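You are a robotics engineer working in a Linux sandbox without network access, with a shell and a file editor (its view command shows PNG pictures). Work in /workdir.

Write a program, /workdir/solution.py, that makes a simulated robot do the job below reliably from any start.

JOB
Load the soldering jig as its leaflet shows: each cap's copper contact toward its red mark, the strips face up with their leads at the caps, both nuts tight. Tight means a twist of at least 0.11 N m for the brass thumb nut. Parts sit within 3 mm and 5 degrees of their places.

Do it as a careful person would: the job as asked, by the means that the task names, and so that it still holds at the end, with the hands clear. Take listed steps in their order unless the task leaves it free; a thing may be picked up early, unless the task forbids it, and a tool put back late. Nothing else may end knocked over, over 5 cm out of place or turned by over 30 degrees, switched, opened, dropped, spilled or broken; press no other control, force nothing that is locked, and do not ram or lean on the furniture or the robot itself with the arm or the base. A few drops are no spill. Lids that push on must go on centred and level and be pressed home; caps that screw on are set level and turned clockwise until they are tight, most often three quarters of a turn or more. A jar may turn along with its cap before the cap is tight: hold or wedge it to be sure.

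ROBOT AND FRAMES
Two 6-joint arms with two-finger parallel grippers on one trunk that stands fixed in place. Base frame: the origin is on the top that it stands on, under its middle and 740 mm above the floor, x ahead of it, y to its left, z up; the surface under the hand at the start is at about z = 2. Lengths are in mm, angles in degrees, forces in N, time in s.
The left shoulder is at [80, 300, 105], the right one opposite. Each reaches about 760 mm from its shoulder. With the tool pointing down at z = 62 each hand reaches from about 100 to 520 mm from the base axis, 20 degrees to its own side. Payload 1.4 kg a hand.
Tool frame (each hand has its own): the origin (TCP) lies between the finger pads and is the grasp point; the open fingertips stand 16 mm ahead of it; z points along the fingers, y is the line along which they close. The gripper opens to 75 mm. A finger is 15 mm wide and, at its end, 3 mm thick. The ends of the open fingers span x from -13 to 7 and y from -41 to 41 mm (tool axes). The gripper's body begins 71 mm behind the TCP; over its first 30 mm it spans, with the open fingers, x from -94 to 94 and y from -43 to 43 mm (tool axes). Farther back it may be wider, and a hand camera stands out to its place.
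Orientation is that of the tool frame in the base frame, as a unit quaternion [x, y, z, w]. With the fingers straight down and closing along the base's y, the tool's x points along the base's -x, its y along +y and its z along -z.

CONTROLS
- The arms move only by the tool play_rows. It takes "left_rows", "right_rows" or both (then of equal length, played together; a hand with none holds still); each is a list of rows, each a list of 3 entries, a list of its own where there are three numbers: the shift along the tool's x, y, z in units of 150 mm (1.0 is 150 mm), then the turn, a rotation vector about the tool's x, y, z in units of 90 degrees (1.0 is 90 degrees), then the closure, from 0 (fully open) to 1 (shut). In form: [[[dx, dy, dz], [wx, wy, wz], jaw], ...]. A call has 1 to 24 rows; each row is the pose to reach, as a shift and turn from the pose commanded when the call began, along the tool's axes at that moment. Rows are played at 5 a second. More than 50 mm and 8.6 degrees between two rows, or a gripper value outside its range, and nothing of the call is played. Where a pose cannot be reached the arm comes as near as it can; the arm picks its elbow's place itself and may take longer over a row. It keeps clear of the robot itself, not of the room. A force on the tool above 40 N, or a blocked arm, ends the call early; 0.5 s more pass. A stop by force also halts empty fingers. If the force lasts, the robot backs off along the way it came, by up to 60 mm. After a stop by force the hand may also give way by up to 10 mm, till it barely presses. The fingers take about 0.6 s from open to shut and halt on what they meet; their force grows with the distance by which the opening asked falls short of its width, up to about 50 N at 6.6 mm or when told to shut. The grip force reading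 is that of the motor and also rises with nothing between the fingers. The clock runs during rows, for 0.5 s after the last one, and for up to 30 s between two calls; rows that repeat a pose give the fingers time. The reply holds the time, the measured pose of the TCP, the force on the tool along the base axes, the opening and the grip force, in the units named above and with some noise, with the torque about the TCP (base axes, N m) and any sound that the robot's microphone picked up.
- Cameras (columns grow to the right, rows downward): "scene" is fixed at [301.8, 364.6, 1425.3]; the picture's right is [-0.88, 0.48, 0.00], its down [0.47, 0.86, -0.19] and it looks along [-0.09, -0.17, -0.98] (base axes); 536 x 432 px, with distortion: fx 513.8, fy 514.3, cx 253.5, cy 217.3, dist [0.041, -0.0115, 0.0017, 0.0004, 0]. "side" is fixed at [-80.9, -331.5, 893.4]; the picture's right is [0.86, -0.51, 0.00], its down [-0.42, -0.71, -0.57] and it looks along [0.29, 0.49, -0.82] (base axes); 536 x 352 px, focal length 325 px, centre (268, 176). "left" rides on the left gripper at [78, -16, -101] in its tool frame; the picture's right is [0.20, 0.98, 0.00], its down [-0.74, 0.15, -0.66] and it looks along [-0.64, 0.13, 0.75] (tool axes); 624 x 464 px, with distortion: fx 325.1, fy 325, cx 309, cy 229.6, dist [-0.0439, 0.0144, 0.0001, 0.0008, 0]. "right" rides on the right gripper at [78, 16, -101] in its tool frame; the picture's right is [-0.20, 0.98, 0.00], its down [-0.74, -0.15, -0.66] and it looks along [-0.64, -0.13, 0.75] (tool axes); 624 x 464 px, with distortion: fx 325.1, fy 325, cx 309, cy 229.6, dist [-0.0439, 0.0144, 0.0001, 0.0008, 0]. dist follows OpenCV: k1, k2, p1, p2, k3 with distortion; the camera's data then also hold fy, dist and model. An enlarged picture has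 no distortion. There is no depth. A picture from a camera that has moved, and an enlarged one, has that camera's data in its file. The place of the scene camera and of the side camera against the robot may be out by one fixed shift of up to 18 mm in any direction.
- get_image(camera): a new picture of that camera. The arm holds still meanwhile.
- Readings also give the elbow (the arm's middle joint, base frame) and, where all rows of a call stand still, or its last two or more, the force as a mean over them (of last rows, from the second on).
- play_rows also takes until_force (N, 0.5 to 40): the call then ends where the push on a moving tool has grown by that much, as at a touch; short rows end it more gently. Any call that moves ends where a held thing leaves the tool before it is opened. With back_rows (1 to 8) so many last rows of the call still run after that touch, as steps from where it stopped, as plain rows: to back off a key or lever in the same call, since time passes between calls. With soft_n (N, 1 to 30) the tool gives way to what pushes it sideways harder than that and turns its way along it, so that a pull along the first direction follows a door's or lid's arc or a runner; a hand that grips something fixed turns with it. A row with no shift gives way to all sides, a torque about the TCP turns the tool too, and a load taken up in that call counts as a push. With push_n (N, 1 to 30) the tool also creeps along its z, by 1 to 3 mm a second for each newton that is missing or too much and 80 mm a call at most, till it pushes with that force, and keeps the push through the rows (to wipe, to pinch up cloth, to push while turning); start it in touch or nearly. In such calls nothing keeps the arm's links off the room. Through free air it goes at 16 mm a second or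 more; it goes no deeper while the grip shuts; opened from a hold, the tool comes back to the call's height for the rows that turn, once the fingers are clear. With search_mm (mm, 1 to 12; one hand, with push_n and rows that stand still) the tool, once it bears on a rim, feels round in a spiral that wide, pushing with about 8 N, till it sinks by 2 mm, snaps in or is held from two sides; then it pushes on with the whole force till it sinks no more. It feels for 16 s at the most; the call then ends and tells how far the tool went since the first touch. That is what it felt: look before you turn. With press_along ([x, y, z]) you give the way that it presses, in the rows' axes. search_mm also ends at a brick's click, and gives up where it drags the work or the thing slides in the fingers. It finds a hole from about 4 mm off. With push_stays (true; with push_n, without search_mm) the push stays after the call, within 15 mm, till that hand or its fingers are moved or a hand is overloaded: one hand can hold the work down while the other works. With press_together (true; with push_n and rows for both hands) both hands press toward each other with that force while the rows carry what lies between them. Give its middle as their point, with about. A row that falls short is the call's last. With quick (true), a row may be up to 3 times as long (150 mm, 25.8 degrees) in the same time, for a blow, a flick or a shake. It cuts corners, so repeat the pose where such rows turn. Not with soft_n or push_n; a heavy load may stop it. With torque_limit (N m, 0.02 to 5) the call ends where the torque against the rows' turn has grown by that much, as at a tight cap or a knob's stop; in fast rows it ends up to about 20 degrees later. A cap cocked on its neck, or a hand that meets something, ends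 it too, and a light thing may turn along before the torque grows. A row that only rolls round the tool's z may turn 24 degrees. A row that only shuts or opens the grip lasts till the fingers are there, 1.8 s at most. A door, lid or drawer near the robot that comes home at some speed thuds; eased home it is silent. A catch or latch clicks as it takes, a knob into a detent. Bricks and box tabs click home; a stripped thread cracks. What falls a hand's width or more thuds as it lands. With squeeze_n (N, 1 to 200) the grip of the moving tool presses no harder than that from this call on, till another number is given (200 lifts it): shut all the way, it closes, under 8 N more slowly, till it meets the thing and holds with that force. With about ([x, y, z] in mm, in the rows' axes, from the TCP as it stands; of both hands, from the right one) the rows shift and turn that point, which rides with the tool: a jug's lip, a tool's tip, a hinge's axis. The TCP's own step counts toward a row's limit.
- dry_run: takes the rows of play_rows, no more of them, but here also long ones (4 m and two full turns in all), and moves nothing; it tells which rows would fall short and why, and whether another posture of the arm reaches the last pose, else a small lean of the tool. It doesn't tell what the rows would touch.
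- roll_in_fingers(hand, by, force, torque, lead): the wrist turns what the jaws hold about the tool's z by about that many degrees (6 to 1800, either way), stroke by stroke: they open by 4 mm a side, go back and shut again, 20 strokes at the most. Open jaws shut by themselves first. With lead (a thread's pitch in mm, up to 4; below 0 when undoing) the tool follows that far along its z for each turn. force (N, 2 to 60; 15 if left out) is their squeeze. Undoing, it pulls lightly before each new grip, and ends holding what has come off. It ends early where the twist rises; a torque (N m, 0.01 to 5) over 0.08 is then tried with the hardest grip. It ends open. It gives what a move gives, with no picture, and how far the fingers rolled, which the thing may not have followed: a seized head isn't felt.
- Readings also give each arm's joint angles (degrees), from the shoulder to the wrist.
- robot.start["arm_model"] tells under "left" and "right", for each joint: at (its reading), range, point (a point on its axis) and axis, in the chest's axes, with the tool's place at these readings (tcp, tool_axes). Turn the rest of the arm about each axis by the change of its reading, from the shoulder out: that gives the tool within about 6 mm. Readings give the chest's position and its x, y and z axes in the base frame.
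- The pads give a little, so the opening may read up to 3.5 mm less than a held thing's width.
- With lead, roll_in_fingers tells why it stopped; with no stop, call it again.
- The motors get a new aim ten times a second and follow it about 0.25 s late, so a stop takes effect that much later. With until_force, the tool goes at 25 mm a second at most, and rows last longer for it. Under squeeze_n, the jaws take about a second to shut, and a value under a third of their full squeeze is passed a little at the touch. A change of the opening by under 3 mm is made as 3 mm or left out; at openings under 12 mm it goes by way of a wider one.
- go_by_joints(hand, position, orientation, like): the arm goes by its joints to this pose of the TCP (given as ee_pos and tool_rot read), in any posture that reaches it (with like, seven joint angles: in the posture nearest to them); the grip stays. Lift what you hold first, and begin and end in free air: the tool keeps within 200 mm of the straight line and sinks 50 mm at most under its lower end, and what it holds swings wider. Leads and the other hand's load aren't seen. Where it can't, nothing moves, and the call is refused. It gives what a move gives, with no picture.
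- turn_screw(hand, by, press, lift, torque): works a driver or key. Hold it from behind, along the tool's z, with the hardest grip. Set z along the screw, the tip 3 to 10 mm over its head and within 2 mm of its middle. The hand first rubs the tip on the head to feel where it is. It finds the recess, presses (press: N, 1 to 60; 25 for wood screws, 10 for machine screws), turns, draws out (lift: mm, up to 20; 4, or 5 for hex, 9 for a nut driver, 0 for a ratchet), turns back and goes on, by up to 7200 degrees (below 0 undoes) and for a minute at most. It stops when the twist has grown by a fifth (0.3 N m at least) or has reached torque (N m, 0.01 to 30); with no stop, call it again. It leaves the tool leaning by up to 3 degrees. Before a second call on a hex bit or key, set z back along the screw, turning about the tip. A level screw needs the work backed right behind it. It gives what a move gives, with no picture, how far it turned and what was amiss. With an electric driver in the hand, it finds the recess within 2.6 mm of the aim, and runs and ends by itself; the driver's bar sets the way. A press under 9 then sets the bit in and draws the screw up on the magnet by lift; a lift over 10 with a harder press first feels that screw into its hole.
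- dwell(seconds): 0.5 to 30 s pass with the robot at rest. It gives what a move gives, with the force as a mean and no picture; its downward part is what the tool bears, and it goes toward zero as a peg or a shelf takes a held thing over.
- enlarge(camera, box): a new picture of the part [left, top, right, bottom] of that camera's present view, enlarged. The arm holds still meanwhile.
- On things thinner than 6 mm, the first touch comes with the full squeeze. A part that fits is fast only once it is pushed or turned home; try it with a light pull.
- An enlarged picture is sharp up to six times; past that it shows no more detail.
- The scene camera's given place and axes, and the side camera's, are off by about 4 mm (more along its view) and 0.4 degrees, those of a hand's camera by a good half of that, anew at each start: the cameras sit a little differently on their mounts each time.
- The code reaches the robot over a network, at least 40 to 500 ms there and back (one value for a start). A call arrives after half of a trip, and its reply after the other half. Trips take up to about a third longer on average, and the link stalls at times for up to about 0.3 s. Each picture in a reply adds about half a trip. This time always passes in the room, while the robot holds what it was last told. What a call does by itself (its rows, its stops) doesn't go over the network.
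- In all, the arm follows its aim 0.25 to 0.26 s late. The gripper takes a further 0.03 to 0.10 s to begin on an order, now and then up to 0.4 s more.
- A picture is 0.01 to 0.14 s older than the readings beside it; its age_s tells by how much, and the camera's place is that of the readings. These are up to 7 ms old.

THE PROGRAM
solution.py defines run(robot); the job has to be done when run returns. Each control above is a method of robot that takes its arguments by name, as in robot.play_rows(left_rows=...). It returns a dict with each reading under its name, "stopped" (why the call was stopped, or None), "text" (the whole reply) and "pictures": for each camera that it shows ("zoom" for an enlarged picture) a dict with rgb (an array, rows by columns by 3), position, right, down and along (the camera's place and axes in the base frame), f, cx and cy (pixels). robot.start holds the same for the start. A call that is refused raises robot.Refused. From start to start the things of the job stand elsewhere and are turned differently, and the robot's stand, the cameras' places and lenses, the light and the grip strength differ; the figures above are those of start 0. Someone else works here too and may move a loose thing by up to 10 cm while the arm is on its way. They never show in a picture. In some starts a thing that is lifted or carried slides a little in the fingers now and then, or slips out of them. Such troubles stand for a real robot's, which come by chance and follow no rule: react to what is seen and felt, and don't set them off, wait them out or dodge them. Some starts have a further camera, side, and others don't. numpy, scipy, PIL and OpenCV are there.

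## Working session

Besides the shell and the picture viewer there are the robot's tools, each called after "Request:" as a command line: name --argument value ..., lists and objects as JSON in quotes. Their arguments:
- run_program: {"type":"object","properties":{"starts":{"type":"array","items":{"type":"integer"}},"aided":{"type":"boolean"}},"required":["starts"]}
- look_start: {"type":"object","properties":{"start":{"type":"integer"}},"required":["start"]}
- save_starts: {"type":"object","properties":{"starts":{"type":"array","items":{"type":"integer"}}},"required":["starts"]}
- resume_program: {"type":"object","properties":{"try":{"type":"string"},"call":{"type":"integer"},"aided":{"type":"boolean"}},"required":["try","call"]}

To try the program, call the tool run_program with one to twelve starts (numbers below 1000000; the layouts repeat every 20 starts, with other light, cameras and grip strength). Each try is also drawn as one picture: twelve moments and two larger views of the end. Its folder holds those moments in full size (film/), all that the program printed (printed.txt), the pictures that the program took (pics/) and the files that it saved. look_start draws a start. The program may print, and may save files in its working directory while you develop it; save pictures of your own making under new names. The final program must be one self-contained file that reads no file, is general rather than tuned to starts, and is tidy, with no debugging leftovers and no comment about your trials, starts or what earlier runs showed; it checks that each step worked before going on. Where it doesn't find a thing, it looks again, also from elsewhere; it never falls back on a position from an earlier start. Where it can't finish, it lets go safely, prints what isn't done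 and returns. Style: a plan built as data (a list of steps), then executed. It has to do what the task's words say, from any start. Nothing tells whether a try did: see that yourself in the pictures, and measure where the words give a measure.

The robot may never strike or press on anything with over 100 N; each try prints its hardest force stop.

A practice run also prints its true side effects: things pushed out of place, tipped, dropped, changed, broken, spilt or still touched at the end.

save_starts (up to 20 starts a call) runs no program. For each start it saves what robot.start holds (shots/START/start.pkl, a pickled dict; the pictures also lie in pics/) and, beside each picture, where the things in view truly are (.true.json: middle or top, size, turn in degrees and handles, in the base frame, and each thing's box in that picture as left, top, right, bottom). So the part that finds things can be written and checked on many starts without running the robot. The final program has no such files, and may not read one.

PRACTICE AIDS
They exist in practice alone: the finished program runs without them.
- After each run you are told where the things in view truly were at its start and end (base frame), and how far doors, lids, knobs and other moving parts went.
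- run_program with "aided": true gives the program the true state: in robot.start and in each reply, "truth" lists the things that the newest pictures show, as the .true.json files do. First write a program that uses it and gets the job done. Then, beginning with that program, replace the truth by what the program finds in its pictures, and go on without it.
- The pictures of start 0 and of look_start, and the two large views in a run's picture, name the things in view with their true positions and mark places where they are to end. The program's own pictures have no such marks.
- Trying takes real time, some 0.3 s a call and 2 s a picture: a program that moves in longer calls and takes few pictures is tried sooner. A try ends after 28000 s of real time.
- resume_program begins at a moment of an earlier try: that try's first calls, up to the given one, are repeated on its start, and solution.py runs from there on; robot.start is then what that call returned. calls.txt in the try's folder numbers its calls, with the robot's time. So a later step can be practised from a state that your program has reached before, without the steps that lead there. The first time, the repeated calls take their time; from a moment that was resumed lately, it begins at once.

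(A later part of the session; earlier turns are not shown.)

```bash
cd /workdir && cat src/1_*.py src/2_*.py
```

```text
"""Load the soldering jig: caps, keeper plate, strips, pressure bar and nuts.

The scene camera gives the layout. Each arm calibrates itself on the jig with its own
camera, and every part is measured again before it is taken, while it is held and after
it is let go. Lengths are in mm, angles in degrees, poses are 4 x 4 matrices.
"""
import contextlib
import functools
import itertools
import math
from dataclasses import dataclass, replace

import cv2
import numpy as np
from numpy.linalg import inv, norm
from scipy.optimize import least_squares
from scipy.spatial.transform import Rotation


class Trouble(Exception):
    """A step did not go as planned."""


class NoWay(Trouble):
    """A move was not begun, since nothing leads there safely."""


class Stopped(Trouble):
    """The robot ended a move early."""


# ---------------------------------------------------------------------------- geometry

UP = np.array([0., 0, 1])


def pose(shift=(0, 0, 0), turn=(0, 0, 0)):
    T = np.eye(4)
    T[:3, :3] = cv2.Rodrigues(np.radians(np.asarray(turn, float)))[0]
    T[:3, 3] = shift
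    return T


def flat(x=0, y=0, z=0, yaw=0):
    return pose((x, y, z), (0, 0, yaw))


def raised(T, height):
    return flat(z=height) @ T


def turn_of(T):
    return np.degrees(Rotation.from_matrix(T[:3, :3]).as_rotvec())


def yaw_of(T):
    return math.degrees(math.atan2(T[1, 0], T[0, 0]))


def tilt_of(T):
    return math.degrees(math.acos(min(1, T[2, 2])))


def levelled(T):
    return flat(*T[:3, 3], yaw_of(T))


def apply(T, points):
    return np.asarray(points, float) @ T[:3, :3].T + T[:3, 3]


def unit(v):
    return v / (norm(v, axis=-1, keepdims=True) + 1e-9)


def hand_pose(tip, yaw=0, pitch=0, lean=0):
    """Fingers down, camera toward -x before the yaw; a positive pitch lowers the camera."""
    return (flat(*tip, yaw) @ pose(turn=(0, -pitch, 0)) @ pose(turn=(lean, 0, 0))
            @ np.diag([-1., 1, -1, 1]))


# ------------------------------------------------------------------------------ shapes

COLOURS = dict(
    mat=(58, 85, 65), table=(135, 120, 115), wood=(144, 102, 61), rail=(80, 45, 34),
    red=(155, 35, 29), black=(39, 35, 34), steel=(160, 135, 132), blue=(36, 68, 135),
    copper=(115, 62, 48), navy=(22, 44, 92), white=(195, 180, 178), led=(190, 170, 80),
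    yellow=(180, 125, 32), brass=(170, 105, 42), knurl=(55, 62, 18), hole=(35, 28, 12),
    paper=(190, 180, 170), dim_brass=(95, 58, 20))
LOG_COLOURS = {name: np.log(np.array(rgb) + 12.) for name, rgb in COLOURS.items()}
# Things lie on the mat or on the table, and brass mirrors either the light or the gripper.
LOOKS = (dict(LOG_COLOURS, ground=LOG_COLOURS["mat"]),
         dict(LOG_COLOURS, ground=LOG_COLOURS["table"], brass=LOG_COLOURS["dim_brass"]))


@dataclass
class Solid:
    """An upright box (half sizes) or cylinder (radius), perhaps with round holes."""
    colour: str
    centre: tuple
    half: tuple
    radius: float
    z: tuple
    holes: tuple = ()
    sharp: bool = True      # whether its outline is good for measuring


def box(colour, x, y, z, **more):
    return Solid(colour, (sum(x) / 2, sum(y) / 2), (abs(x[1] - x[0]) / 2, abs(y[1] - y[0]) / 2),
                 0, z, **more)


def disc(colour, x, y, radius, z, **more):
    return Solid(colour, (x, y), (0, 0), radius, z, **more)


def span(half, middle=0):
    return middle - half, middle + half


def footprint(solids):
    """Length and width of a model's main body."""
    return 2 * (np.array(solids[0].half) + solids[0].radius)


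# The jig's origin is on the table under its middle pocket; the red marks are toward -x.
LANE_PITCH = 52
LANES = [LANE_PITCH * i for i in (2, 1, 0, -1, -2)]
MAT_TOP, BOARD_TOP, RACK_TOP, RAIL_TOP, PIN_TOP, STUD_TOP = 2, 14, 24, 25, 33, 57.7
BAR_TOP, THREAD_TOP, THREAD_LEAD = 40.6, 46.2, 1.
PIN_Y, STUD_X, STUD_Y = 138, 54, 135
TEETH = np.reshape([124.1, *(y + s * 5.5 for y in LANES for s in (1, -1)), -124.1], (-1, 2))
JIG = [
    box("wood", (-39.8, 201.5), span(159.8), (MAT_TOP, BOARD_TOP)),
    box("rail", (-29.2, 25), span(150), (BOARD_TOP, 16.4), holes=[(0, y, 21.35) for y in LANES]),
    box("rail", (25, 63.8), span(146), (BOARD_TOP, RAIL_TOP)),
    box("rail", (164.2, 185.8), span(132), (BOARD_TOP, RAIL_TOP)),
    box("black", (28.4, 29.6), span(124.1), (RAIL_TOP, 27.7)),
    box("black", (180.4, 183.9), span(124.1), (RAIL_TOP, 27.7)),
    box("paper", (189, 199), span(100), (BOARD_TOP, 14.1), sharp=False),
    *(box("black", x, y, (RAIL_TOP, 27)) for x in ((29.6, 40), (168, 180.4)) for y in TEETH),
    *(box("red", (-37.1, -31.1), span(5, y), (BOARD_TOP, 14.1)) for y in LANES),
    *(disc("steel", 0, s * PIN_Y, 2.5, (16.4, PIN_TOP), sharp=False) for s in (1, -1)),
    *(disc("steel", STUD_X, s * STUD_Y, 3, (RAIL_TOP, STUD_TOP), sharp=False) for s in (1, -1))]

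# Each part has its origin in its underside and, in its seat, the axes of the jig.
CAP = [
    disc("blue", 0, 0, 20.9, (0, 1.7)),
    disc("blue", 0, 0, 19.9, (1.7, 3.5)),
    box("navy", span(6.3), span(13), (1.7, 12.25), sharp=False),
    box("blue", span(6.3), span(13), (12.25, 12.3)),
    disc("navy", 0, 0, 17.8, (3.5, 3.55), sharp=False),
    box("copper", (-14.5, -9.6), span(6.1), (3.9, 4.2)),
    box("steel", (13.8, 14.5), (-8.2, .7), (4, 4.3)),
    *(box("copper", (s * .1, s * 3), (-s * 9.35, -s * 13.3), (12.3, 12.35)) for s in (1, -1))]
PLATE = [
    box("steel", (-36, 22), span(148), (0, 1.5),
        holes=[(0, y, 17.35) for y in LANES] + [(0, s * PIN_Y, 3.55) for s in (1, -1)]),
    box("black", (-34.2, -24.2), span(29.6), (1.5, 21.5))]
STRIP = [
    box("white", span(75), span(5.32), (1.55, 1.6)),
    *(disc("led", x, 0, 1.3, (2.2, 2.3)) for x in (-30, -8, 14, 36, 58)),
    box("red", (-100, -76), (-8, -5), (3, 4), sharp=False),
    box("black", (-100, -76), (5, 8), (3, 4), sharp=False)]
BAR = [
    box("yellow", span(7), span(147), (0, 14)),
    *(disc("hole", 0, s * STUD_Y, 3.6, (14, 14.05)) for s in (1, -1))]
BAR_HOLES = [replace(BAR[0], sharp=False), *BAR[1:]]
NUT = [
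    disc("knurl", 0, 0, 12.7, (0, 12.9), sharp=False),
    disc("brass", 0, 0, 12.6, (12.9, 13)),
    disc("hole", 0, 0, 3.2, (13, 13.05))]
HELD_NUT = [disc("hole", 0, 0, 12.8, (4, 12.6))]      # its top mirrors the gripper
RACK = [
    box("wood", (-64, 57), span(80), (MAT_TOP, 8)),
    *(box("wood", span(4, x), span(76), (8, RACK_TOP)) for x in (-51, 45))]

# A leaflet stands like a tent; its origin is the middle of its front foot.
LEAFLET_WIDTH, LEAFLET_DEPTH, LEAFLET_HEIGHT, LEAFLET_RIDGE = 420, 193, 265, 135
LEAFLET = [box("paper", (LEAFLET_RIDGE * i / 12 - 8, LEAFLET_DEPTH + 8), span(LEAFLET_WIDTH / 2 + 10),
               (0, LEAFLET_HEIGHT * (i + 1) / 12 + 5)) for i in range(12)]
# Keep-out zones: the robot's own post and feet, and all that stands beyond the jig's mat.
ROBOT = [disc("black", 0, 0, 50, (0, 900)), *(disc("black", 60, s * 300, 55, (0, 170)) for s in (1, -1))]
NEIGHBOURS = [
    box("black", (195, 500), (483, 900), (0, 102)),
    box("black", (-15, 500), (-500, -900), (0, 40)),
    box("black", (10, 500), (-680, -900), (0, 170)),
    box("black", (240, 500), (-490, -900), (0, 275)),
    box("black", (470, 600), span(900), (0, 900))]
```

```bash
cd /workdir && cat src/3_*.py
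```

```text
# ------------------------------------------------------------------------------ vision

NEAR, FAR = (10, 6, 4, 2), (24, 18, 13, 9, 6, 4, 2)     # pixels to look for an edge, round by round


def colour_evidence(log, colour):
    """From 0 where the colour surely is not to 1 where it is; shade counts less than hue."""
    change = log - LOG_COLOURS[colour].astype(np.float32)
    light = change.mean(-1)
    return np.exp(-(((change - light[..., None]) ** 2).sum(-1) / .25 ** 2 + (light / .45) ** 2) / 2)


class Picture:
    """An image with its camera's pose; `hidden` marks the pixels that the gripper covers."""

    def __init__(self, data):
        self.rgb = np.asarray(data["rgb"])
        self.pose = np.eye(4)
        axes = np.column_stack([data["right"], data["down"], data["along"]])
        self.pose[:3, :3] = Rotation.from_matrix(axes).as_matrix()
        self.pose[:3, 3] = data["position"]
        self.focal = np.array([data["f"], data.get("fy", data["f"])])
        self.middle = np.array([data["cx"], data["cy"]])
        self.dist = data.get("dist", np.zeros(5))
        self.size = np.array(self.rgb.shape[1::-1])
        self.hidden = np.zeros(self.rgb.shape[:2], np.uint8)
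        self.log = np.log(cv2.GaussianBlur(self.rgb.astype(np.float32), (0, 0), .6) + 12)
        coarse = self.log[::4, ::4]
        red, green, blue = coarse.transpose(2, 0, 1)
        mat = coarse[(green > red + .12) & (green > blue + .03)]
        self.cast = np.float32(np.median(mat, 0) - LOG_COLOURS["mat"] if len(mat) > 100 else 0)

    @property
    def eye(self):
        return self.pose[:3, 3]

    def depth(self, points):
        return (points - self.eye) @ self.pose[:3, 2]

    def project(self, points):
        d = (points - self.eye) @ self.pose[:3, :3]
        x, y = (d[..., i] / np.maximum(d[..., 2], 1e-3) for i in (0, 1))
        k1, k2, p1, p2, k3 = self.dist
        r = np.minimum(x * x + y * y, 2.5)
        g = 1 + r * (k1 + r * (k2 + r * k3))
        return self.middle + self.focal * np.stack(
            [x * g + 2 * p1 * x * y + p2 * (r + 2 * x * x),
             y * g + p1 * (r + 2 * y * y) + 2 * p2 * x * y], -1)

    def shows(self, points):
        uv = self.project(points)
        inside = ((uv > 3) & (uv < self.size - 4)).all(-1) & (self.depth(points) > 20)
        u, v = uv[inside].astype(int).T
        inside[inside] = self.hidden[v, u] == 0
        return inside

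    def cover(self, cloud):
        """Hide what lies behind these balls (x, y, z, radius)."""
        radii = (cloud[:, 3] + 8) * self.focal[0] / self.depth(cloud[:, :3])
        for (u, v), radius in zip(self.project(cloud[:, :3]), radii):
            cv2.circle(self.hidden, (int(u), int(v)), int(radius), 1, -1)

    def box_around(self, points):
        """A box to enlarge, in the picture's own proportions, that holds these points."""
        uv = self.project(np.asarray(points, float))
        half = self.size / 2 * np.clip((np.ptp(uv, axis=0) / self.size).max(), 1 / 6, 1)
        middle = np.clip((uv.min(0) + uv.max(0)) / 2, half, self.size - half)
        return [int(v) for v in (*(middle - half), *(middle + half))]

    def sample(self, image, uv):
        uv = uv.astype(np.float32)
        return cv2.remap(image, uv[..., 0], uv[..., 1], cv2.INTER_LINEAR,
                         borderMode=cv2.BORDER_REPLICATE)


def ray_hits(solid, eye, rays):
    """How far along each ray the solid is met (infinity for a miss)."""
    def slab(i, low, high):
        step = np.where(abs(rays[:, i]) < 1e-9, 1e-9, rays[:, i])
        a, b = (low - eye[i]) / step, (high - eye[i]) / step
        return np.minimum(a, b), np.maximum(a, b)

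    def tube(x, y, radius):
        e = eye[:2] - (x, y)
        a, b = (rays[:, :2] ** 2).sum(1) + 1e-12, rays[:, :2] @ e
        root = np.sqrt(np.maximum(b * b - a * (e @ e - radius ** 2), 0))
        return (-b - root) / a, (-b + root) / a

    spans = [slab(2, *solid.z)]
    if solid.radius:
        spans.append(tube(*solid.centre, solid.radius))
    else:
        spans += [slab(i, *span(solid.half[i], solid.centre[i])) for i in (0, 1)]
    near, far = np.max([s[0] for s in spans], 0), np.min([s[1] for s in spans], 0)
    for hole in solid.holes:
        a, b = tube(*hole)
        near = np.where((a < near) & (near < b), b, near)
    return np.where((near < far) & (near > 0), near, np.inf)


def first_hits(bodies, eye, rays):
    """Index and distance of the first solid on each ray; the last index is the ground."""
    reach = [ray_hits(solid, apply(inv(T), eye), rays @ T[:3, :3])
             for solids, T in bodies for solid in solids] + [np.full(len(rays), 1e6)]
    return np.argmin(reach, 0), np.min(reach, 0)


def outline(solid, eye, step):
    """Points on the solid's outline as seen from the eye, with their outward normals."""
    points, normals = [], []
    if not solid.radius:
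        for n in np.array([(1, 0), (0, 1), (-1, 0), (0, -1)]):
            along = n[::-1] * solid.half
            t = np.linspace(-1, 1, max(2, int(2 * norm(along) / step)) + 2)[1:-1, None]
            points.append(solid.centre + n * solid.half + t * along)
            normals.append(np.tile(n, (len(t), 1)))
    rims = [(*solid.centre, solid.radius, 1)] if solid.radius else []
    for x, y, radius, sign in rims + [(*hole, -1) for hole in solid.holes]:
        a = np.linspace(0, 2 * np.pi, max(10, int(6.3 * radius / step)), endpoint=False)
        ring = np.column_stack([np.cos(a), np.sin(a)])
        points.append((x, y) + radius * ring)
        normals.append(sign * ring)
    points, normals = np.vstack(points), np.vstack(normals)
    facing = ((eye[:2] - points) * normals).sum(1) > 0
    return np.c_[points, np.where(facing, *solid.z)], np.c_[normals, np.zeros(len(points))]


@dataclass
class Edges:
    """Edge points of a model in one picture and the changes of colour expected across them."""
    points: np.ndarray      # in the model's frame
    uv: np.ndarray
    normals: np.ndarray     # in the picture, pointing outward
    changes: np.ndarray     # one alternative for each of the looks


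def visible_edges(picture, solids, T, others=(), pixels=4):
    eye = apply(inv(T), picture.eye)
    step = pixels * norm(eye) / picture.focal[0]
    parts = [(i, *outline(s, eye, step)) for i, s in enumerate(solids) if s.sharp]
    owner = np.concatenate([np.full(len(p), i) for i, p, _ in parts])
    points, normals = (np.vstack([part[k] for part in parts]) for k in (1, 2))
    shown = picture.shows(apply(T, points))
    owner, points, normals = owner[shown], points[shown], normals[shown]

    world, rays = apply(T, points), apply(T, points) - picture.eye
    tangents = np.cross((0, 0, 1), normals) @ T[:3, :3].T
    outward = unit(np.cross(rays, tangents))
    outward *= np.sign((outward * (normals @ T[:3, :3].T)).sum(1))[:, None]
    uv, depth = picture.project(world), picture.depth(world)
    across = unit(picture.project(world + .1 * tangents) - uv)[:, ::-1] * (1, -1)
    across *= np.sign((across * (picture.project(world + .1 * outward) - uv)).sum(1))[:, None]

    bodies = [(solids, T), *others]
    aside = outward * (1.5 * depth / picture.focal[0])[:, None]
    index, reach = first_hits(bodies, picture.eye, np.vstack([rays - aside, rays + aside]))
    inner, outer = np.split(index, 2)
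    names = [s.colour for body, _ in bodies for s in body]
    tints = np.array([[look[name] for name in names + ["ground"]] for look in LOOKS])
    changes = (tints[:, outer] - tints[:, inner]).transpose(1, 0, 2)
    good = ((inner == owner) & (norm(changes[:, 0], axis=1) > .1)
            & (np.split(reach, 2)[1] > 1 - 4 / depth))
    return Edges(points[good], uv[good], across[good], unit(changes[good]))


def match_edges(picture, edges, reach):
    """Offset in pixels from each edge point to the edge in the image, and whether one is there."""
    steps = np.arange(-reach - 2, reach + 2.1, .5)
    line = edges.uv[:, None] + steps[:, None] * edges.normals[:, None]
    beside = (edges.normals[:, ::-1] * (1, -1))[:, None]
    profile = sum(picture.sample(picture.log, line + k * beside) for k in (-1.5, 0, 1.5)) / 3
    change = profile[:, 6:] - profile[:, :-6]
    strength = np.einsum("nsc,nkc->nsk", change, edges.changes).max(2)
    peak = strength > .55 * (norm(change, axis=2) + .03)
    peak[:, [0, -1]] = False
    peak[:, 1:-1] &= (strength[:, 1:-1] >= strength[:, :-2]) & (strength[:, 1:-1] > strength[:, 2:])
    score = peak * np.minimum(strength, .35 + .3 * strength) * np.exp(-.6 * (steps[3:-3] / reach) ** 2)
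    rows, best = np.arange(len(score)), score.argmax(1).clip(1, score.shape[1] - 2)
    found = (score[rows, best] > 0) & (strength[rows, best] > .12)

    window = np.exp(profile[rows[:, None], best[:, None] + np.arange(-1, 8)])
    rise = window[:, -1] - window[:, 0]
    share = ((window - window[:, :1]) * rise[:, None]).sum((1, 2)) / ((rise ** 2).sum(1) + 1e-6)
    return steps[best + 3] + np.clip(2.25 - share / 2, -1, 1), found


@dataclass
class Fit:
    pose: np.ndarray
    matched: int = 0        # edge points that were found, and those that were not
    missed: int = 1

    @property
    def share(self):
        return self.matched / (self.matched + self.missed)

    def score(self):
        return self.matched - self.missed

    def good(self, share=.5, count=25):
        return self.share >= share and self.matched >= count


def fit_edges(pictures, edges_of, start, guess, pivot, spread, reaches):
    """The pose near `guess` that lays a model's edges on those in the pictures.

    It is tied to `start` by `spread`, the likely shifts and turns in the axes of `pivot`.
    """
    spread, carried = np.asarray(spread, float), inv(pivot) @ start
    change = inv(pivot) @ guess @ inv(carried)
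    x = np.r_[change[:3, 3], turn_of(change)]

    def moved(x):
        return pivot @ pose(x[:3], x[3:]) @ carried

    for reach in reaches:
        pairs, expected = [], 0
        for picture in pictures:
            edges = edges_of(picture, moved(x))
            if len(edges.uv):
                offset, found = match_edges(picture, edges, reach)
                target = edges.uv + offset[:, None] * edges.normals
                pairs.append((picture, edges.points[found], target[found], edges.normals[found]))
                expected += len(found)
        if not pairs:
            return Fit(start)

        def misses(x):
            return np.concatenate([((p.project(apply(moved(x), X)) - target) * n).sum(1)
                                   for p, X, target, n in pairs])

        for i in range(4):
            r = misses(x)
            J = np.column_stack([(misses(x + 1e-3 * e) - r) / 1e-3 for e in np.eye(6)])
            w = 1 / (1 + (r / max(.5, reach / (3 + 1.5 * i))) ** 2) ** 2
            x = x - np.linalg.solve(J.T @ (J * w[:, None]) + np.diag(spread ** -2),
                                    J.T @ (w * r) + x / spread ** 2)
    scale = np.concatenate([p.focal[0] / p.depth(apply(start, X)) for p, X, _, _ in pairs])
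    matched = int((abs(misses(x)) < np.maximum(1.2, .35 * scale)).sum())
    return Fit(moved(x), matched, expected - matched)


def slide_edges(picture, edges_of, poses, reach):
    """The best of the given poses, and the same shifted by up to `reach` px to fit the picture."""
    smooth = cv2.GaussianBlur(picture.log, (0, 0), 1.3)
    stride = 1 if reach < 16 else 2
    slopes = np.dstack([cv2.copyMakeBorder(cv2.Sobel(smooth, -1, *d) / 8, *[reach] * 4, 0)
                        for d in ((1, 0), (0, 1))])
    best, choice = -np.inf, (poses[0], poses[0])
    for T in poses:
        edges = edges_of(picture, T)
        if not len(edges.uv):
            continue
        weights = np.einsum("nd,nkc->ndck", edges.normals, edges.changes).reshape(-1, 6, 2)
        votes = sum(
            (slopes[v:v + 2 * reach + 1:stride, u:u + 2 * reach + 1:stride] @ w).max(2).clip(-.02, .06)
            for (u, v), w in zip(edges.uv.round().astype(int), weights.astype(np.float32)))
        if votes.max() > best:
            shift = np.array(np.unravel_index(votes.argmax(), votes.shape))[::-1] * stride - reach
            depth = picture.depth(apply(T, edges.points)).mean()
            best, choice = votes.max(), (T, pose(picture.pose[:3, :2] @ (shift * depth / picture.focal)) @ T)
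    return choice


def locate(pictures, solids, start, spread, others=(), search=0, turns=(0,), pivot=None,
           reaches=(5, 3, 2)):
    """Fit a model, first looking `search` mm and the given turns around `start`."""
    def edges_of(picture, T, pixels=4):
        return visible_edges(picture, solids, T, others, pixels)

    first_start = start  #DBG
    guess, pivot = start, start if pivot is None else pivot
    if search:
        first = pictures[0]
        reach = int(search * first.focal[0] / norm(first.eye - start[:3, 3])) + 2
        start, guess = slide_edges(first, lambda p, T: edges_of(p, T, 7),
                                   [pivot @ flat(yaw=a) @ inv(pivot) @ start for a in turns], reach)
    fit = fit_edges(pictures, edges_of, start, guess, pivot, spread, reaches)
    dev_fit(pictures, edges_of, fit, solids, dict(start=first_start, spread=spread, others=others, search=search, turns=turns, pivot=pivot, reaches=reaches))  #DBG
    return fit


def best_lane(pictures, solids, fit, spread, others, pivot=None):
    """A row of holes also fits one hole off, so try the neighbouring places too."""
    fits = [locate(pictures, solids, fit.pose @ flat(y=y), spread, others, pivot=pivot, reaches=NEAR)
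            for y in (-LANE_PITCH, 0, LANE_PITCH)]
    return max([fit, *(other for other in fits if other.matched > fit.matched / 2)], key=Fit.score)


class TopView:
    """Pictures laid onto a level plane, with the mat's colour as the reference for the rest."""

    def __init__(self, pictures, frame, corners, height, cell):
        self.frame, self.cell, self.corner = frame, cell, np.array(corners)[:, 0]
        x, y = np.meshgrid(*(np.arange(*ends, cell) for ends in corners))
        points = apply(frame, np.dstack([x, y, np.full(x.shape, height)]))
        self.log = np.zeros((*x.shape, 3), np.float32)
        self.known = np.zeros(x.shape, bool)
        for picture in pictures:
            shown = picture.shows(points) & ~self.known
            self.log[shown] = (picture.sample(picture.log, picture.project(points)) - picture.cast)[shown]
            self.known |= shown

    def evidence(self, colour):
        return colour_evidence(self.log, colour) * self.known

    def find(self, solids, colours, turns, count):
        """The best (score, pose) where the model's colours show inside and not around it."""
        radius = int((max(norm(np.abs(s.centre) + s.half) + s.radius for s in solids) + 10) / self.cell)
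        axis = self.cell * np.arange(-radius, radius + 1)
        grid = np.dstack([*np.meshgrid(axis, axis), np.full((len(axis),) * 2, -1e5)])
        index, _ = first_hits([(solids, np.eye(4))], np.array([0, 0, 1e5]), grid.reshape(-1, 3))
        names = np.array([s.colour for s in solids] + [""])[index].reshape(grid.shape[:2])
        ring = cv2.getStructuringElement(cv2.MORPH_ELLIPSE, (2 * round(7 / self.cell) + 1,) * 2)
        layers = []
        for colour in colours:
            inside = (names == colour).astype(np.float32)
            around = cv2.dilate(inside, ring) - inside
            layers.append((self.evidence(colour), inside / inside.sum() - around / around.sum()))
        best, yaws = np.full(self.known.shape, -1.), np.zeros(self.known.shape)
        for yaw in turns:
            turn = cv2.getRotationMatrix2D((radius, radius), -float(yaw), 1)
            score = np.mean([cv2.filter2D(image, -1, cv2.warpAffine(mask, turn, mask.shape), borderType=0)
                             for image, mask in layers], 0)
            yaws[score > best] = yaw
            best = np.maximum(best, score)
        found = []
        for _ in range(count):
            row, col = np.unravel_index(best.argmax(), best.shape)
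            place = flat(*self.corner + self.cell * np.array([col, row]), 0, yaws[row, col])
            found.append((best[row, col], self.frame @ place))
            body = cv2.boxPoints(((float(col), float(row)), footprint(solids) / self.cell + 4, yaws[row, col]))
            cv2.fillConvexPoly(best, body.round().astype(np.int32), -1)
        return found
```

```bash
cd /workdir && cat src/4_*.py
```

```text
# -------------------------------------------------------------------------------- arms
# A hand's frame is the tool frame moved to the fingertips. Joints are counted as azimuth,
# shoulder, elbow, wrist pitch, wrist yaw and roll.

SIDES = dict(left=1, right=-1)
JOINT_LOW = np.array([-148, -88, 25, -88, -88, -118])
JOINT_HIGH = np.array([148, 118, 175, 88, 88, 118])
JOINT_FRICTION = np.array([.07, .22, .12, .45, .45, .45])    # how far a joint trails its aim
JOINT_STIFFNESS = np.array([250, 400, 350, 15, 15, 10])       # N m a radian
SHAKE = np.outer((3, -3, 2.4, -2.4, 1.8, -1.8, 1.2, -1.2, .6, 0), JOINT_FRICTION * (1, 1, -1, -1, 1, 1))
FLEX = .08      # mm a newton that the fingertips give upward without the readings showing it
TIP_AHEAD, FULL_OPENING = 16, 75
LINKS = (((0, 1, 0), (20, 0, 0)), ((0, 1, 0), (0, 0, 264)), ((0, 1, 0), (245, 0, 60)),
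         ((0, 0, 1), (74, 0, 0)), ((1, 0, 0), (0, 0, 0)))
WRIST_TO_HAND = pose((166.3 + TIP_AHEAD, 0, -44), (0, 90, 0))

# Cross-sections (z, x range, y range) of a finger, from its pad, and of the parts behind it.
FINGER = ((.4, (-5.8, 5.6), (0, 2.8)), (-11.5, (-16.5, 5.6), (0, 5)), (-25, (-27, 6), (0, 7.6)),
          (-66, (-45, 10), (0, 23)), (-87, (-45, 12), (0, 26)))
PALM = ((-84, (-96, 12), span(72)), (-125, (-96, 12), span(72)))
WRIST = ((-125, (-96, 12), span(45)), (-190, (-110, 10), span(45)))
FINGER_OUTLINE = np.array([(5.3, 7.2, -24.5), (5.5, 2.6, .3), (4.7, 0, 0), (-5.6, 0, 0), (-16, 0, -11.5)])


def shoulder(side):
    return np.array([60., 300 * SIDES[side], 105])


def link_frames(side, joints):
    frames = [flat(*shoulder(side), joints[0])]
    for (axis, offset), angle in zip(LINKS, joints[1:] - (0, 90, 0, 0, 0)):
        frames.append(frames[-1] @ pose(offset, np.multiply(axis, angle)))
    return frames + [frames[-1] @ WRIST_TO_HAND]


def joints_for(side, hand):
    """Inverse kinematics; out of reach, the elbow comes out straighter than its limit."""
    wrist = hand @ inv(WRIST_TO_HAND)
    centre, along = wrist[:3, 3] - shoulder(side), wrist[:3, 0]
    azimuth = math.atan2(centre[1], centre[0])
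    ahead, aside, up = along @ flat(yaw=math.degrees(azimuth))[:3, :3]
    slope = math.atan2(ahead, up) % (2 * math.pi)
    r, h = norm(centre[:2]) - 20 - 74 * math.sin(slope), centre[2] - 74 * math.cos(slope)
    upper, fore = 264, math.hypot(245, 60)
    bend = math.acos(np.clip((r * r + h * h - upper ** 2 - fore ** 2) / (2 * upper * fore), -1, 1))
    lift = math.atan2(r, h) - math.atan2(fore * math.sin(bend), upper + fore * math.cos(bend))
    elbow = bend + math.atan2(60, 245)
    joints = np.degrees([azimuth, lift, elbow, slope - lift - elbow, math.asin(np.clip(aside, -1, 1)), 0])
    unrolled = link_frames(side, joints)[-1]
    joints[5] = yaw_of(inv(unrolled) @ hand)
    return joints


def spring(side, joints, force):
    """How far the joints must be aimed beyond their place for the fingertips to push so."""
    frames = link_frames(side, joints)
    axes = [(0, 0, 1), *(axis for axis, _ in LINKS)]
    torques = [T[:3, :3] @ axis @ np.cross((frames[-1] - T)[:3, 3], force) for T, axis in zip(frames, axes)]
    return np.degrees(torques / JOINT_STIFFNESS / 1000)


def joint_margin(joints):
    return min((joints - JOINT_LOW).min(), (JOINT_HIGH - joints).min())


def section_corners(sections):
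    return np.array([[(x, y, z) for x, y in itertools.product(xs, ys)] for z, xs, ys in sections], float)


def gripper_corners(opening):
    """For either finger and for the palm, the corners of each cross-section."""
    finger = section_corners(FINGER) + (0, opening / 2, 0)
    return [finger, finger * (1, -1, 1), section_corners(PALM)]


def finger_edges(picture, T):
    """The silhouettes of the fully open fingertips."""
    parts = []
    for sign in (1, -1):
        corners = (FINGER_OUTLINE + (0, FULL_OPENING / 2, 0)) * (1, sign, 1)
        middle = picture.project(apply(T, corners.mean(0)))
        for a, b, count in zip(corners, corners[1:], (14, 3, 8, 8)):
            points = np.linspace(a, b, count + 2)[1:-1]
            uv = picture.project(apply(T, points))
            across = unit(uv[-1] - uv[0])[::-1] * (1, -1)
            parts.append((points, uv, np.tile(across * np.sign(across @ (uv[0] - middle)), (count, 1))))
    points, uv, normals = (np.vstack(column) for column in zip(*parts))
    changes = unit(np.array([LOG_COLOURS[c] - LOG_COLOURS["black"] for c in ("mat", "table")]))
    return Edges(points, uv, normals, np.tile(changes, (len(uv), 1, 1)))


class Calibration:
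    """Where a hand truly is for given joint readings, learnt from its sightings of the jig."""
    # base shift and tilt, joint offsets, joint sag under gravity, hand shift and turn
    SPREAD = np.array([12, 12, 6, .3, .3, *[2] * 6, .5, 1, 3, 3, 4, 4, 4, .4, .4, .4])
    NOISE = np.array([.7, .7, .7, .17, .17, .17])

    def __init__(self, side):
        self.side, self.values, self.sightings = side, np.zeros(len(self.SPREAD)), []
        self.local = np.eye(4)      # what the latest sighting left unexplained

    def terms(self, joints, values):
        upper, fore, hand = np.radians(np.cumsum(joints[1:4]))
        yaw = math.radians(joints[4])
        wrist_load = .22 * math.sin(hand) * math.cos(yaw)
        elbow_load = wrist_load + .55 * math.sin(fore - .2)
        loads = (elbow_load + .8 * math.sin(upper), elbow_load, wrist_load,
                 -.12 * math.cos(hand) * math.sin(yaw))
        base = pose(shoulder(self.side) + values[:3], (*values[3:5], 0)) @ pose(-shoulder(self.side))
        return base, values[5:11] + (0, *values[11:15] * loads, 0), pose(values[15:18], values[18:])

    def predicted(self, joints, values):
        base, offsets, tool = self.terms(joints, values)
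        return base @ link_frames(self.side, joints + offsets)[-1] @ tool

    def hand(self, joints):
        return self.predicted(joints, self.values) @ self.local

    def joints(self, hand):
        base, _, tool = self.terms(np.zeros(6), self.values)
        joints = true = joints_for(self.side, inv(base) @ hand @ inv(tool @ self.local))
        for _ in range(2):
            joints = true - self.terms(joints, self.values)[1]
        return joints

    def misses(self, values):
        changes = [inv(seen) @ self.predicted(joints, values) for joints, seen in self.sightings]
        return np.array([np.r_[T[:3, 3], turn_of(T)] / self.NOISE for T in changes])

    def learn(self, joints, hand):
        """Take in a sighting from a new posture, and drop any that the others contradict."""
        fresh = all(abs(other - joints).max() > 12 for other, _ in self.sightings)
        if fresh:
            self.sightings.append((joints, hand))
        while fresh:
            self.values = least_squares(
                lambda values: np.r_[self.misses(values).ravel(), values / self.SPREAD],
                self.values, x_scale=self.SPREAD, max_nfev=8, loss="soft_l1", f_scale=2).x
            errors = norm(self.misses(self.values), axis=1)
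            note("      learnt", errors, level=2)  #DBG
            fresh = len(errors) > 3 and errors.max() > 9
            if fresh:
                del self.sightings[errors.argmax()]
        self.local = inv(self.predicted(joints, self.values)) @ hand


class Arm:
    """One arm, moved and read in the world frame."""

    def __init__(self, robot, side):
        self.robot, self.side, self.calibration = robot, side, Calibration(side)
        self.jaw, self.idle, self.bias = 0., 0., np.zeros(6)
        self.read(robot.start)
        self.forget_aim()
        self.mount = self.given_mount = inv(self.reading) @ Picture(robot.start["pictures"][side]).pose

    @property
    def hand(self):
        return self.calibration.hand(self.joints)

    @property
    def unloaded_hand(self):
        """Where the fingertips are while they bear on something, the arm's give allowed for."""
        return raised(self.hand, FLEX * max(0, self.force[2] - self.idle))

    def read(self, reply):
        tool = pose(reply[f"{self.side}_ee_pos"])
        tool[:3, :3] = Rotation.from_quat(reply[f"{self.side}_tool_rot"]).as_matrix()
        self.reading = tool @ flat(z=TIP_AHEAD)
        self.joints = joints_for(self.side, self.reading)
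        self.width = reply[f"{self.side}_gripper_width"]
        self.force = np.array(reply.get(f"{self.side}_mean force", reply[f"{self.side}_contact_force"]))
        self.torque = np.array(reply[f"{self.side}_wrist_torque"])
        self.reply = reply

    def forget_aim(self):
        """After a stop of either arm, rows count from about where the hand is."""
        self.aim, self.aim_known = self.reading, False
        self.target, self.trail = self.joints, np.zeros(6)

    def restore_aim(self):
        """In free air: state the aim outright, so that rows count from a known pose."""
        if not self.aim_known:
            joints = np.clip(self.joints, JOINT_LOW + 1, JOINT_HIGH - 1)
            self.aim = link_frames(self.side, joints)[-1]
            tool = self.aim @ flat(z=-TIP_AHEAD)
            self.read(self.robot.go_by_joints(
                hand=self.side, position=tool[:3, 3].tolist(), like=self.reply[f"{self.side}_joint angles"],
                orientation=Rotation.from_matrix(tool[:3, :3]).as_quat().tolist()))
            self.aim_known = True

    def set_out(self):
        """Before a long move: drop what held only at the last place."""
        self.calibration.local, self.bias = np.eye(4), np.zeros(6)
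        self.restore_aim()

    def play(self, aims, **options):
        """Send poses, as the robot reckons them, as rows."""
        back = flat(z=-TIP_AHEAD)
        for first in range(0, len(aims), 24):
            batch = aims[first:first + 24]
            changes = [inv(self.aim @ back) @ T @ back for T in batch]
            rows = [[(T[:3, 3] / 150).tolist(), (turn_of(T) / 90).tolist(), self.jaw] for T in changes]
            self.read(self.robot.play_rows(**{f"{self.side}_rows": rows}, **options))
            self.aim = batch[-1]
            dev_trace(self, options)  #DBG
            if self.reply["stopped"] or any("out of reach" in key for key in self.reply):
                note("   STOPPED", self.side, self.reply["stopped"], [k for k in self.reply if "reach" in k])  #DBG
                self.forget_aim()
                raise Stopped(f"the {self.side} arm stopped: {self.reply['stopped'] or 'out of reach'}")

    def follow(self, route, step=35, rest=2, shake=False, **options):
        """Go through joint readings, leading each joint by its friction.

        A shake at the end, which dies away, leaves each joint free of its friction.
        """
        if min(map(joint_margin, route)) < -.5:
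            raise Trouble(f"a pose is out of the {self.side} arm's reach")
        aims, command = [], joints_for(self.side, self.aim)
        for joints in route:
            self.trail = np.clip(self.trail + 5 * (joints - self.target), -JOINT_FRICTION, JOINT_FRICTION)
            goal = np.clip(joints + self.bias + self.trail, JOINT_LOW + .3, JOINT_HIGH - .3)
            aims += self.rows_between(command, goal, step)
            self.target, command = joints, goal
        if shake:
            self.trail = np.zeros(6)
            aims += [link_frames(self.side, self.target + self.bias + swing)[-1] for swing in SHAKE]
        self.play(aims + aims[-1:] * rest, **options)

    def rows_between(self, start, goal, step):
        for count in itertools.count(1):
            aims = [link_frames(self.side, q)[-1] for q in np.linspace(start, goal, count + 1)]
            if all(norm((inv(A) @ B)[:3, 3]) < step and norm(turn_of(inv(A) @ B)) < 7.5
                   for A, B in zip(aims, aims[1:])):
                return aims[1:]

    def line(self, hand, step=8, **options):
        """Move the fingertips straight to a pose."""
        start = self.hand
        change = inv(start) @ hand
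        count = int(max(norm(change[:3, 3]) / step, norm(turn_of(change)) / 5)) + 1
        poses = [start @ pose(change[:3, 3] * t, turn_of(change) * t) for t in np.linspace(0, 1, count + 1)[1:]]
        self.follow([self.calibration.joints(T) for T in poses], **options)

    def within_reach(self, hand):
        """The pose, drawn toward the shoulder as far as the arm's reach demands."""
        inward = unit((shoulder(self.side) - hand[:3, 3]) * (1, 1, 0))
        poses = (pose(way * inward) @ hand for way in range(0, 120, 3))
        return next((T for T in poses if joint_margin(self.calibration.joints(T)) > 1), hand)

    def lift(self, height, step=6):
        self.line(self.within_reach(raised(self.hand, height)), step)

    def press(self, steps, **options):
        """In touch with something: go through (pose, force) pairs."""
        route = [self.calibration.joints(T) for T, _ in steps]
        self.follow([q + spring(self.side, q, force) for q, (_, force) in zip(route, steps)], **options)

    def settle(self, hand, within=1., reach=0, tries=3):
        """Move to a pose until the fingertips, and points `reach` mm from them, are that near."""
        for _ in range(tries):
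            self.line(hand, rest=1, shake=True)
            self.bias = np.clip(self.bias + .3 * (self.target - self.joints), -.5, .5)
            change = inv(hand) @ self.hand
            note("      settle", self.hand[:3, 3] - hand[:3, 3], turn_of(change), level=2)  #DBG
            if norm(change[:3, 3]) + reach * math.radians(norm(turn_of(change))) < within:
                break

    def touch_down(self, depth, step=1.2):
        """Lower the hand until it bears on something; its pose at first touch, or None."""
        start, self.idle = self.calibration.hand(self.target), self.force[2]
        for drop in np.arange(step, depth + step, step):
            self.follow([self.calibration.joints(raised(start, -drop))], rest=3)
            note("      down", drop, self.hand[2, 3] - start[2, 3] + drop, self.force, level=2)  #DBG
            if self.force[2] - self.idle > 5:
                return self.unloaded_hand
        return None

    def set_opening(self, width, squeeze=200):
        self.jaw = float(np.clip(1 - width / FULL_OPENING, 0, 1))
        self.play([self.aim] * (2 if width else 5), squeeze_n=squeeze)

    def adopt(self, data):
        """A picture from this hand's camera, placed in the world and with the gripper masked."""
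        picture = Picture(data)
        self.joints = joints_for(self.side, picture.pose @ inv(self.given_mount))
        picture.pose = self.mount
        for corners in gripper_corners(self.width):
            for near, far in zip(corners, corners[1:]):
                hull = cv2.convexHull(picture.project(np.vstack([near, far])).round().astype(np.int32))
                cv2.fillConvexPoly(picture.hidden, hull, 1)
        picture.hidden = cv2.dilate(picture.hidden, np.ones((7, 7), np.uint8))
        picture.pose = self.hand @ self.mount
        return picture

    def look(self):
        return self.adopt(self.robot.get_image(camera=self.side)["pictures"][self.side])

    def look_closer(self, picture, points):
        box = picture.box_around(points)
        return self.adopt(self.robot.enlarge(camera=self.side, box=box)["pictures"]["zoom"])

    def find_fingertips(self):
        """Correct the camera's place on the hand by where it sees the open fingers."""
        wide = self.look()
        hand = self.hand
        close = self.look_closer(wide, apply(hand, [(0, -56, -25), (0, 56, -25), (0, 0, 8)]))
        wide.pose = close.pose = hand @ self.mount
        fit = Fit(slide_edges(wide, finger_edges, [hand], 16)[1])
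        for picture in (wide, close):
            fit = fit_edges([picture], finger_edges, hand, fit.pose, hand, (3, 3, 3, .01, .01, .01), (5, 3))
        note("fingertips", self.side, (inv(hand) @ fit.pose)[:3, 3], fit.share)  #DBG
        if fit.good(.6):
            self.mount = inv(fit.pose) @ close.pose
        return fit.good(.6)
```

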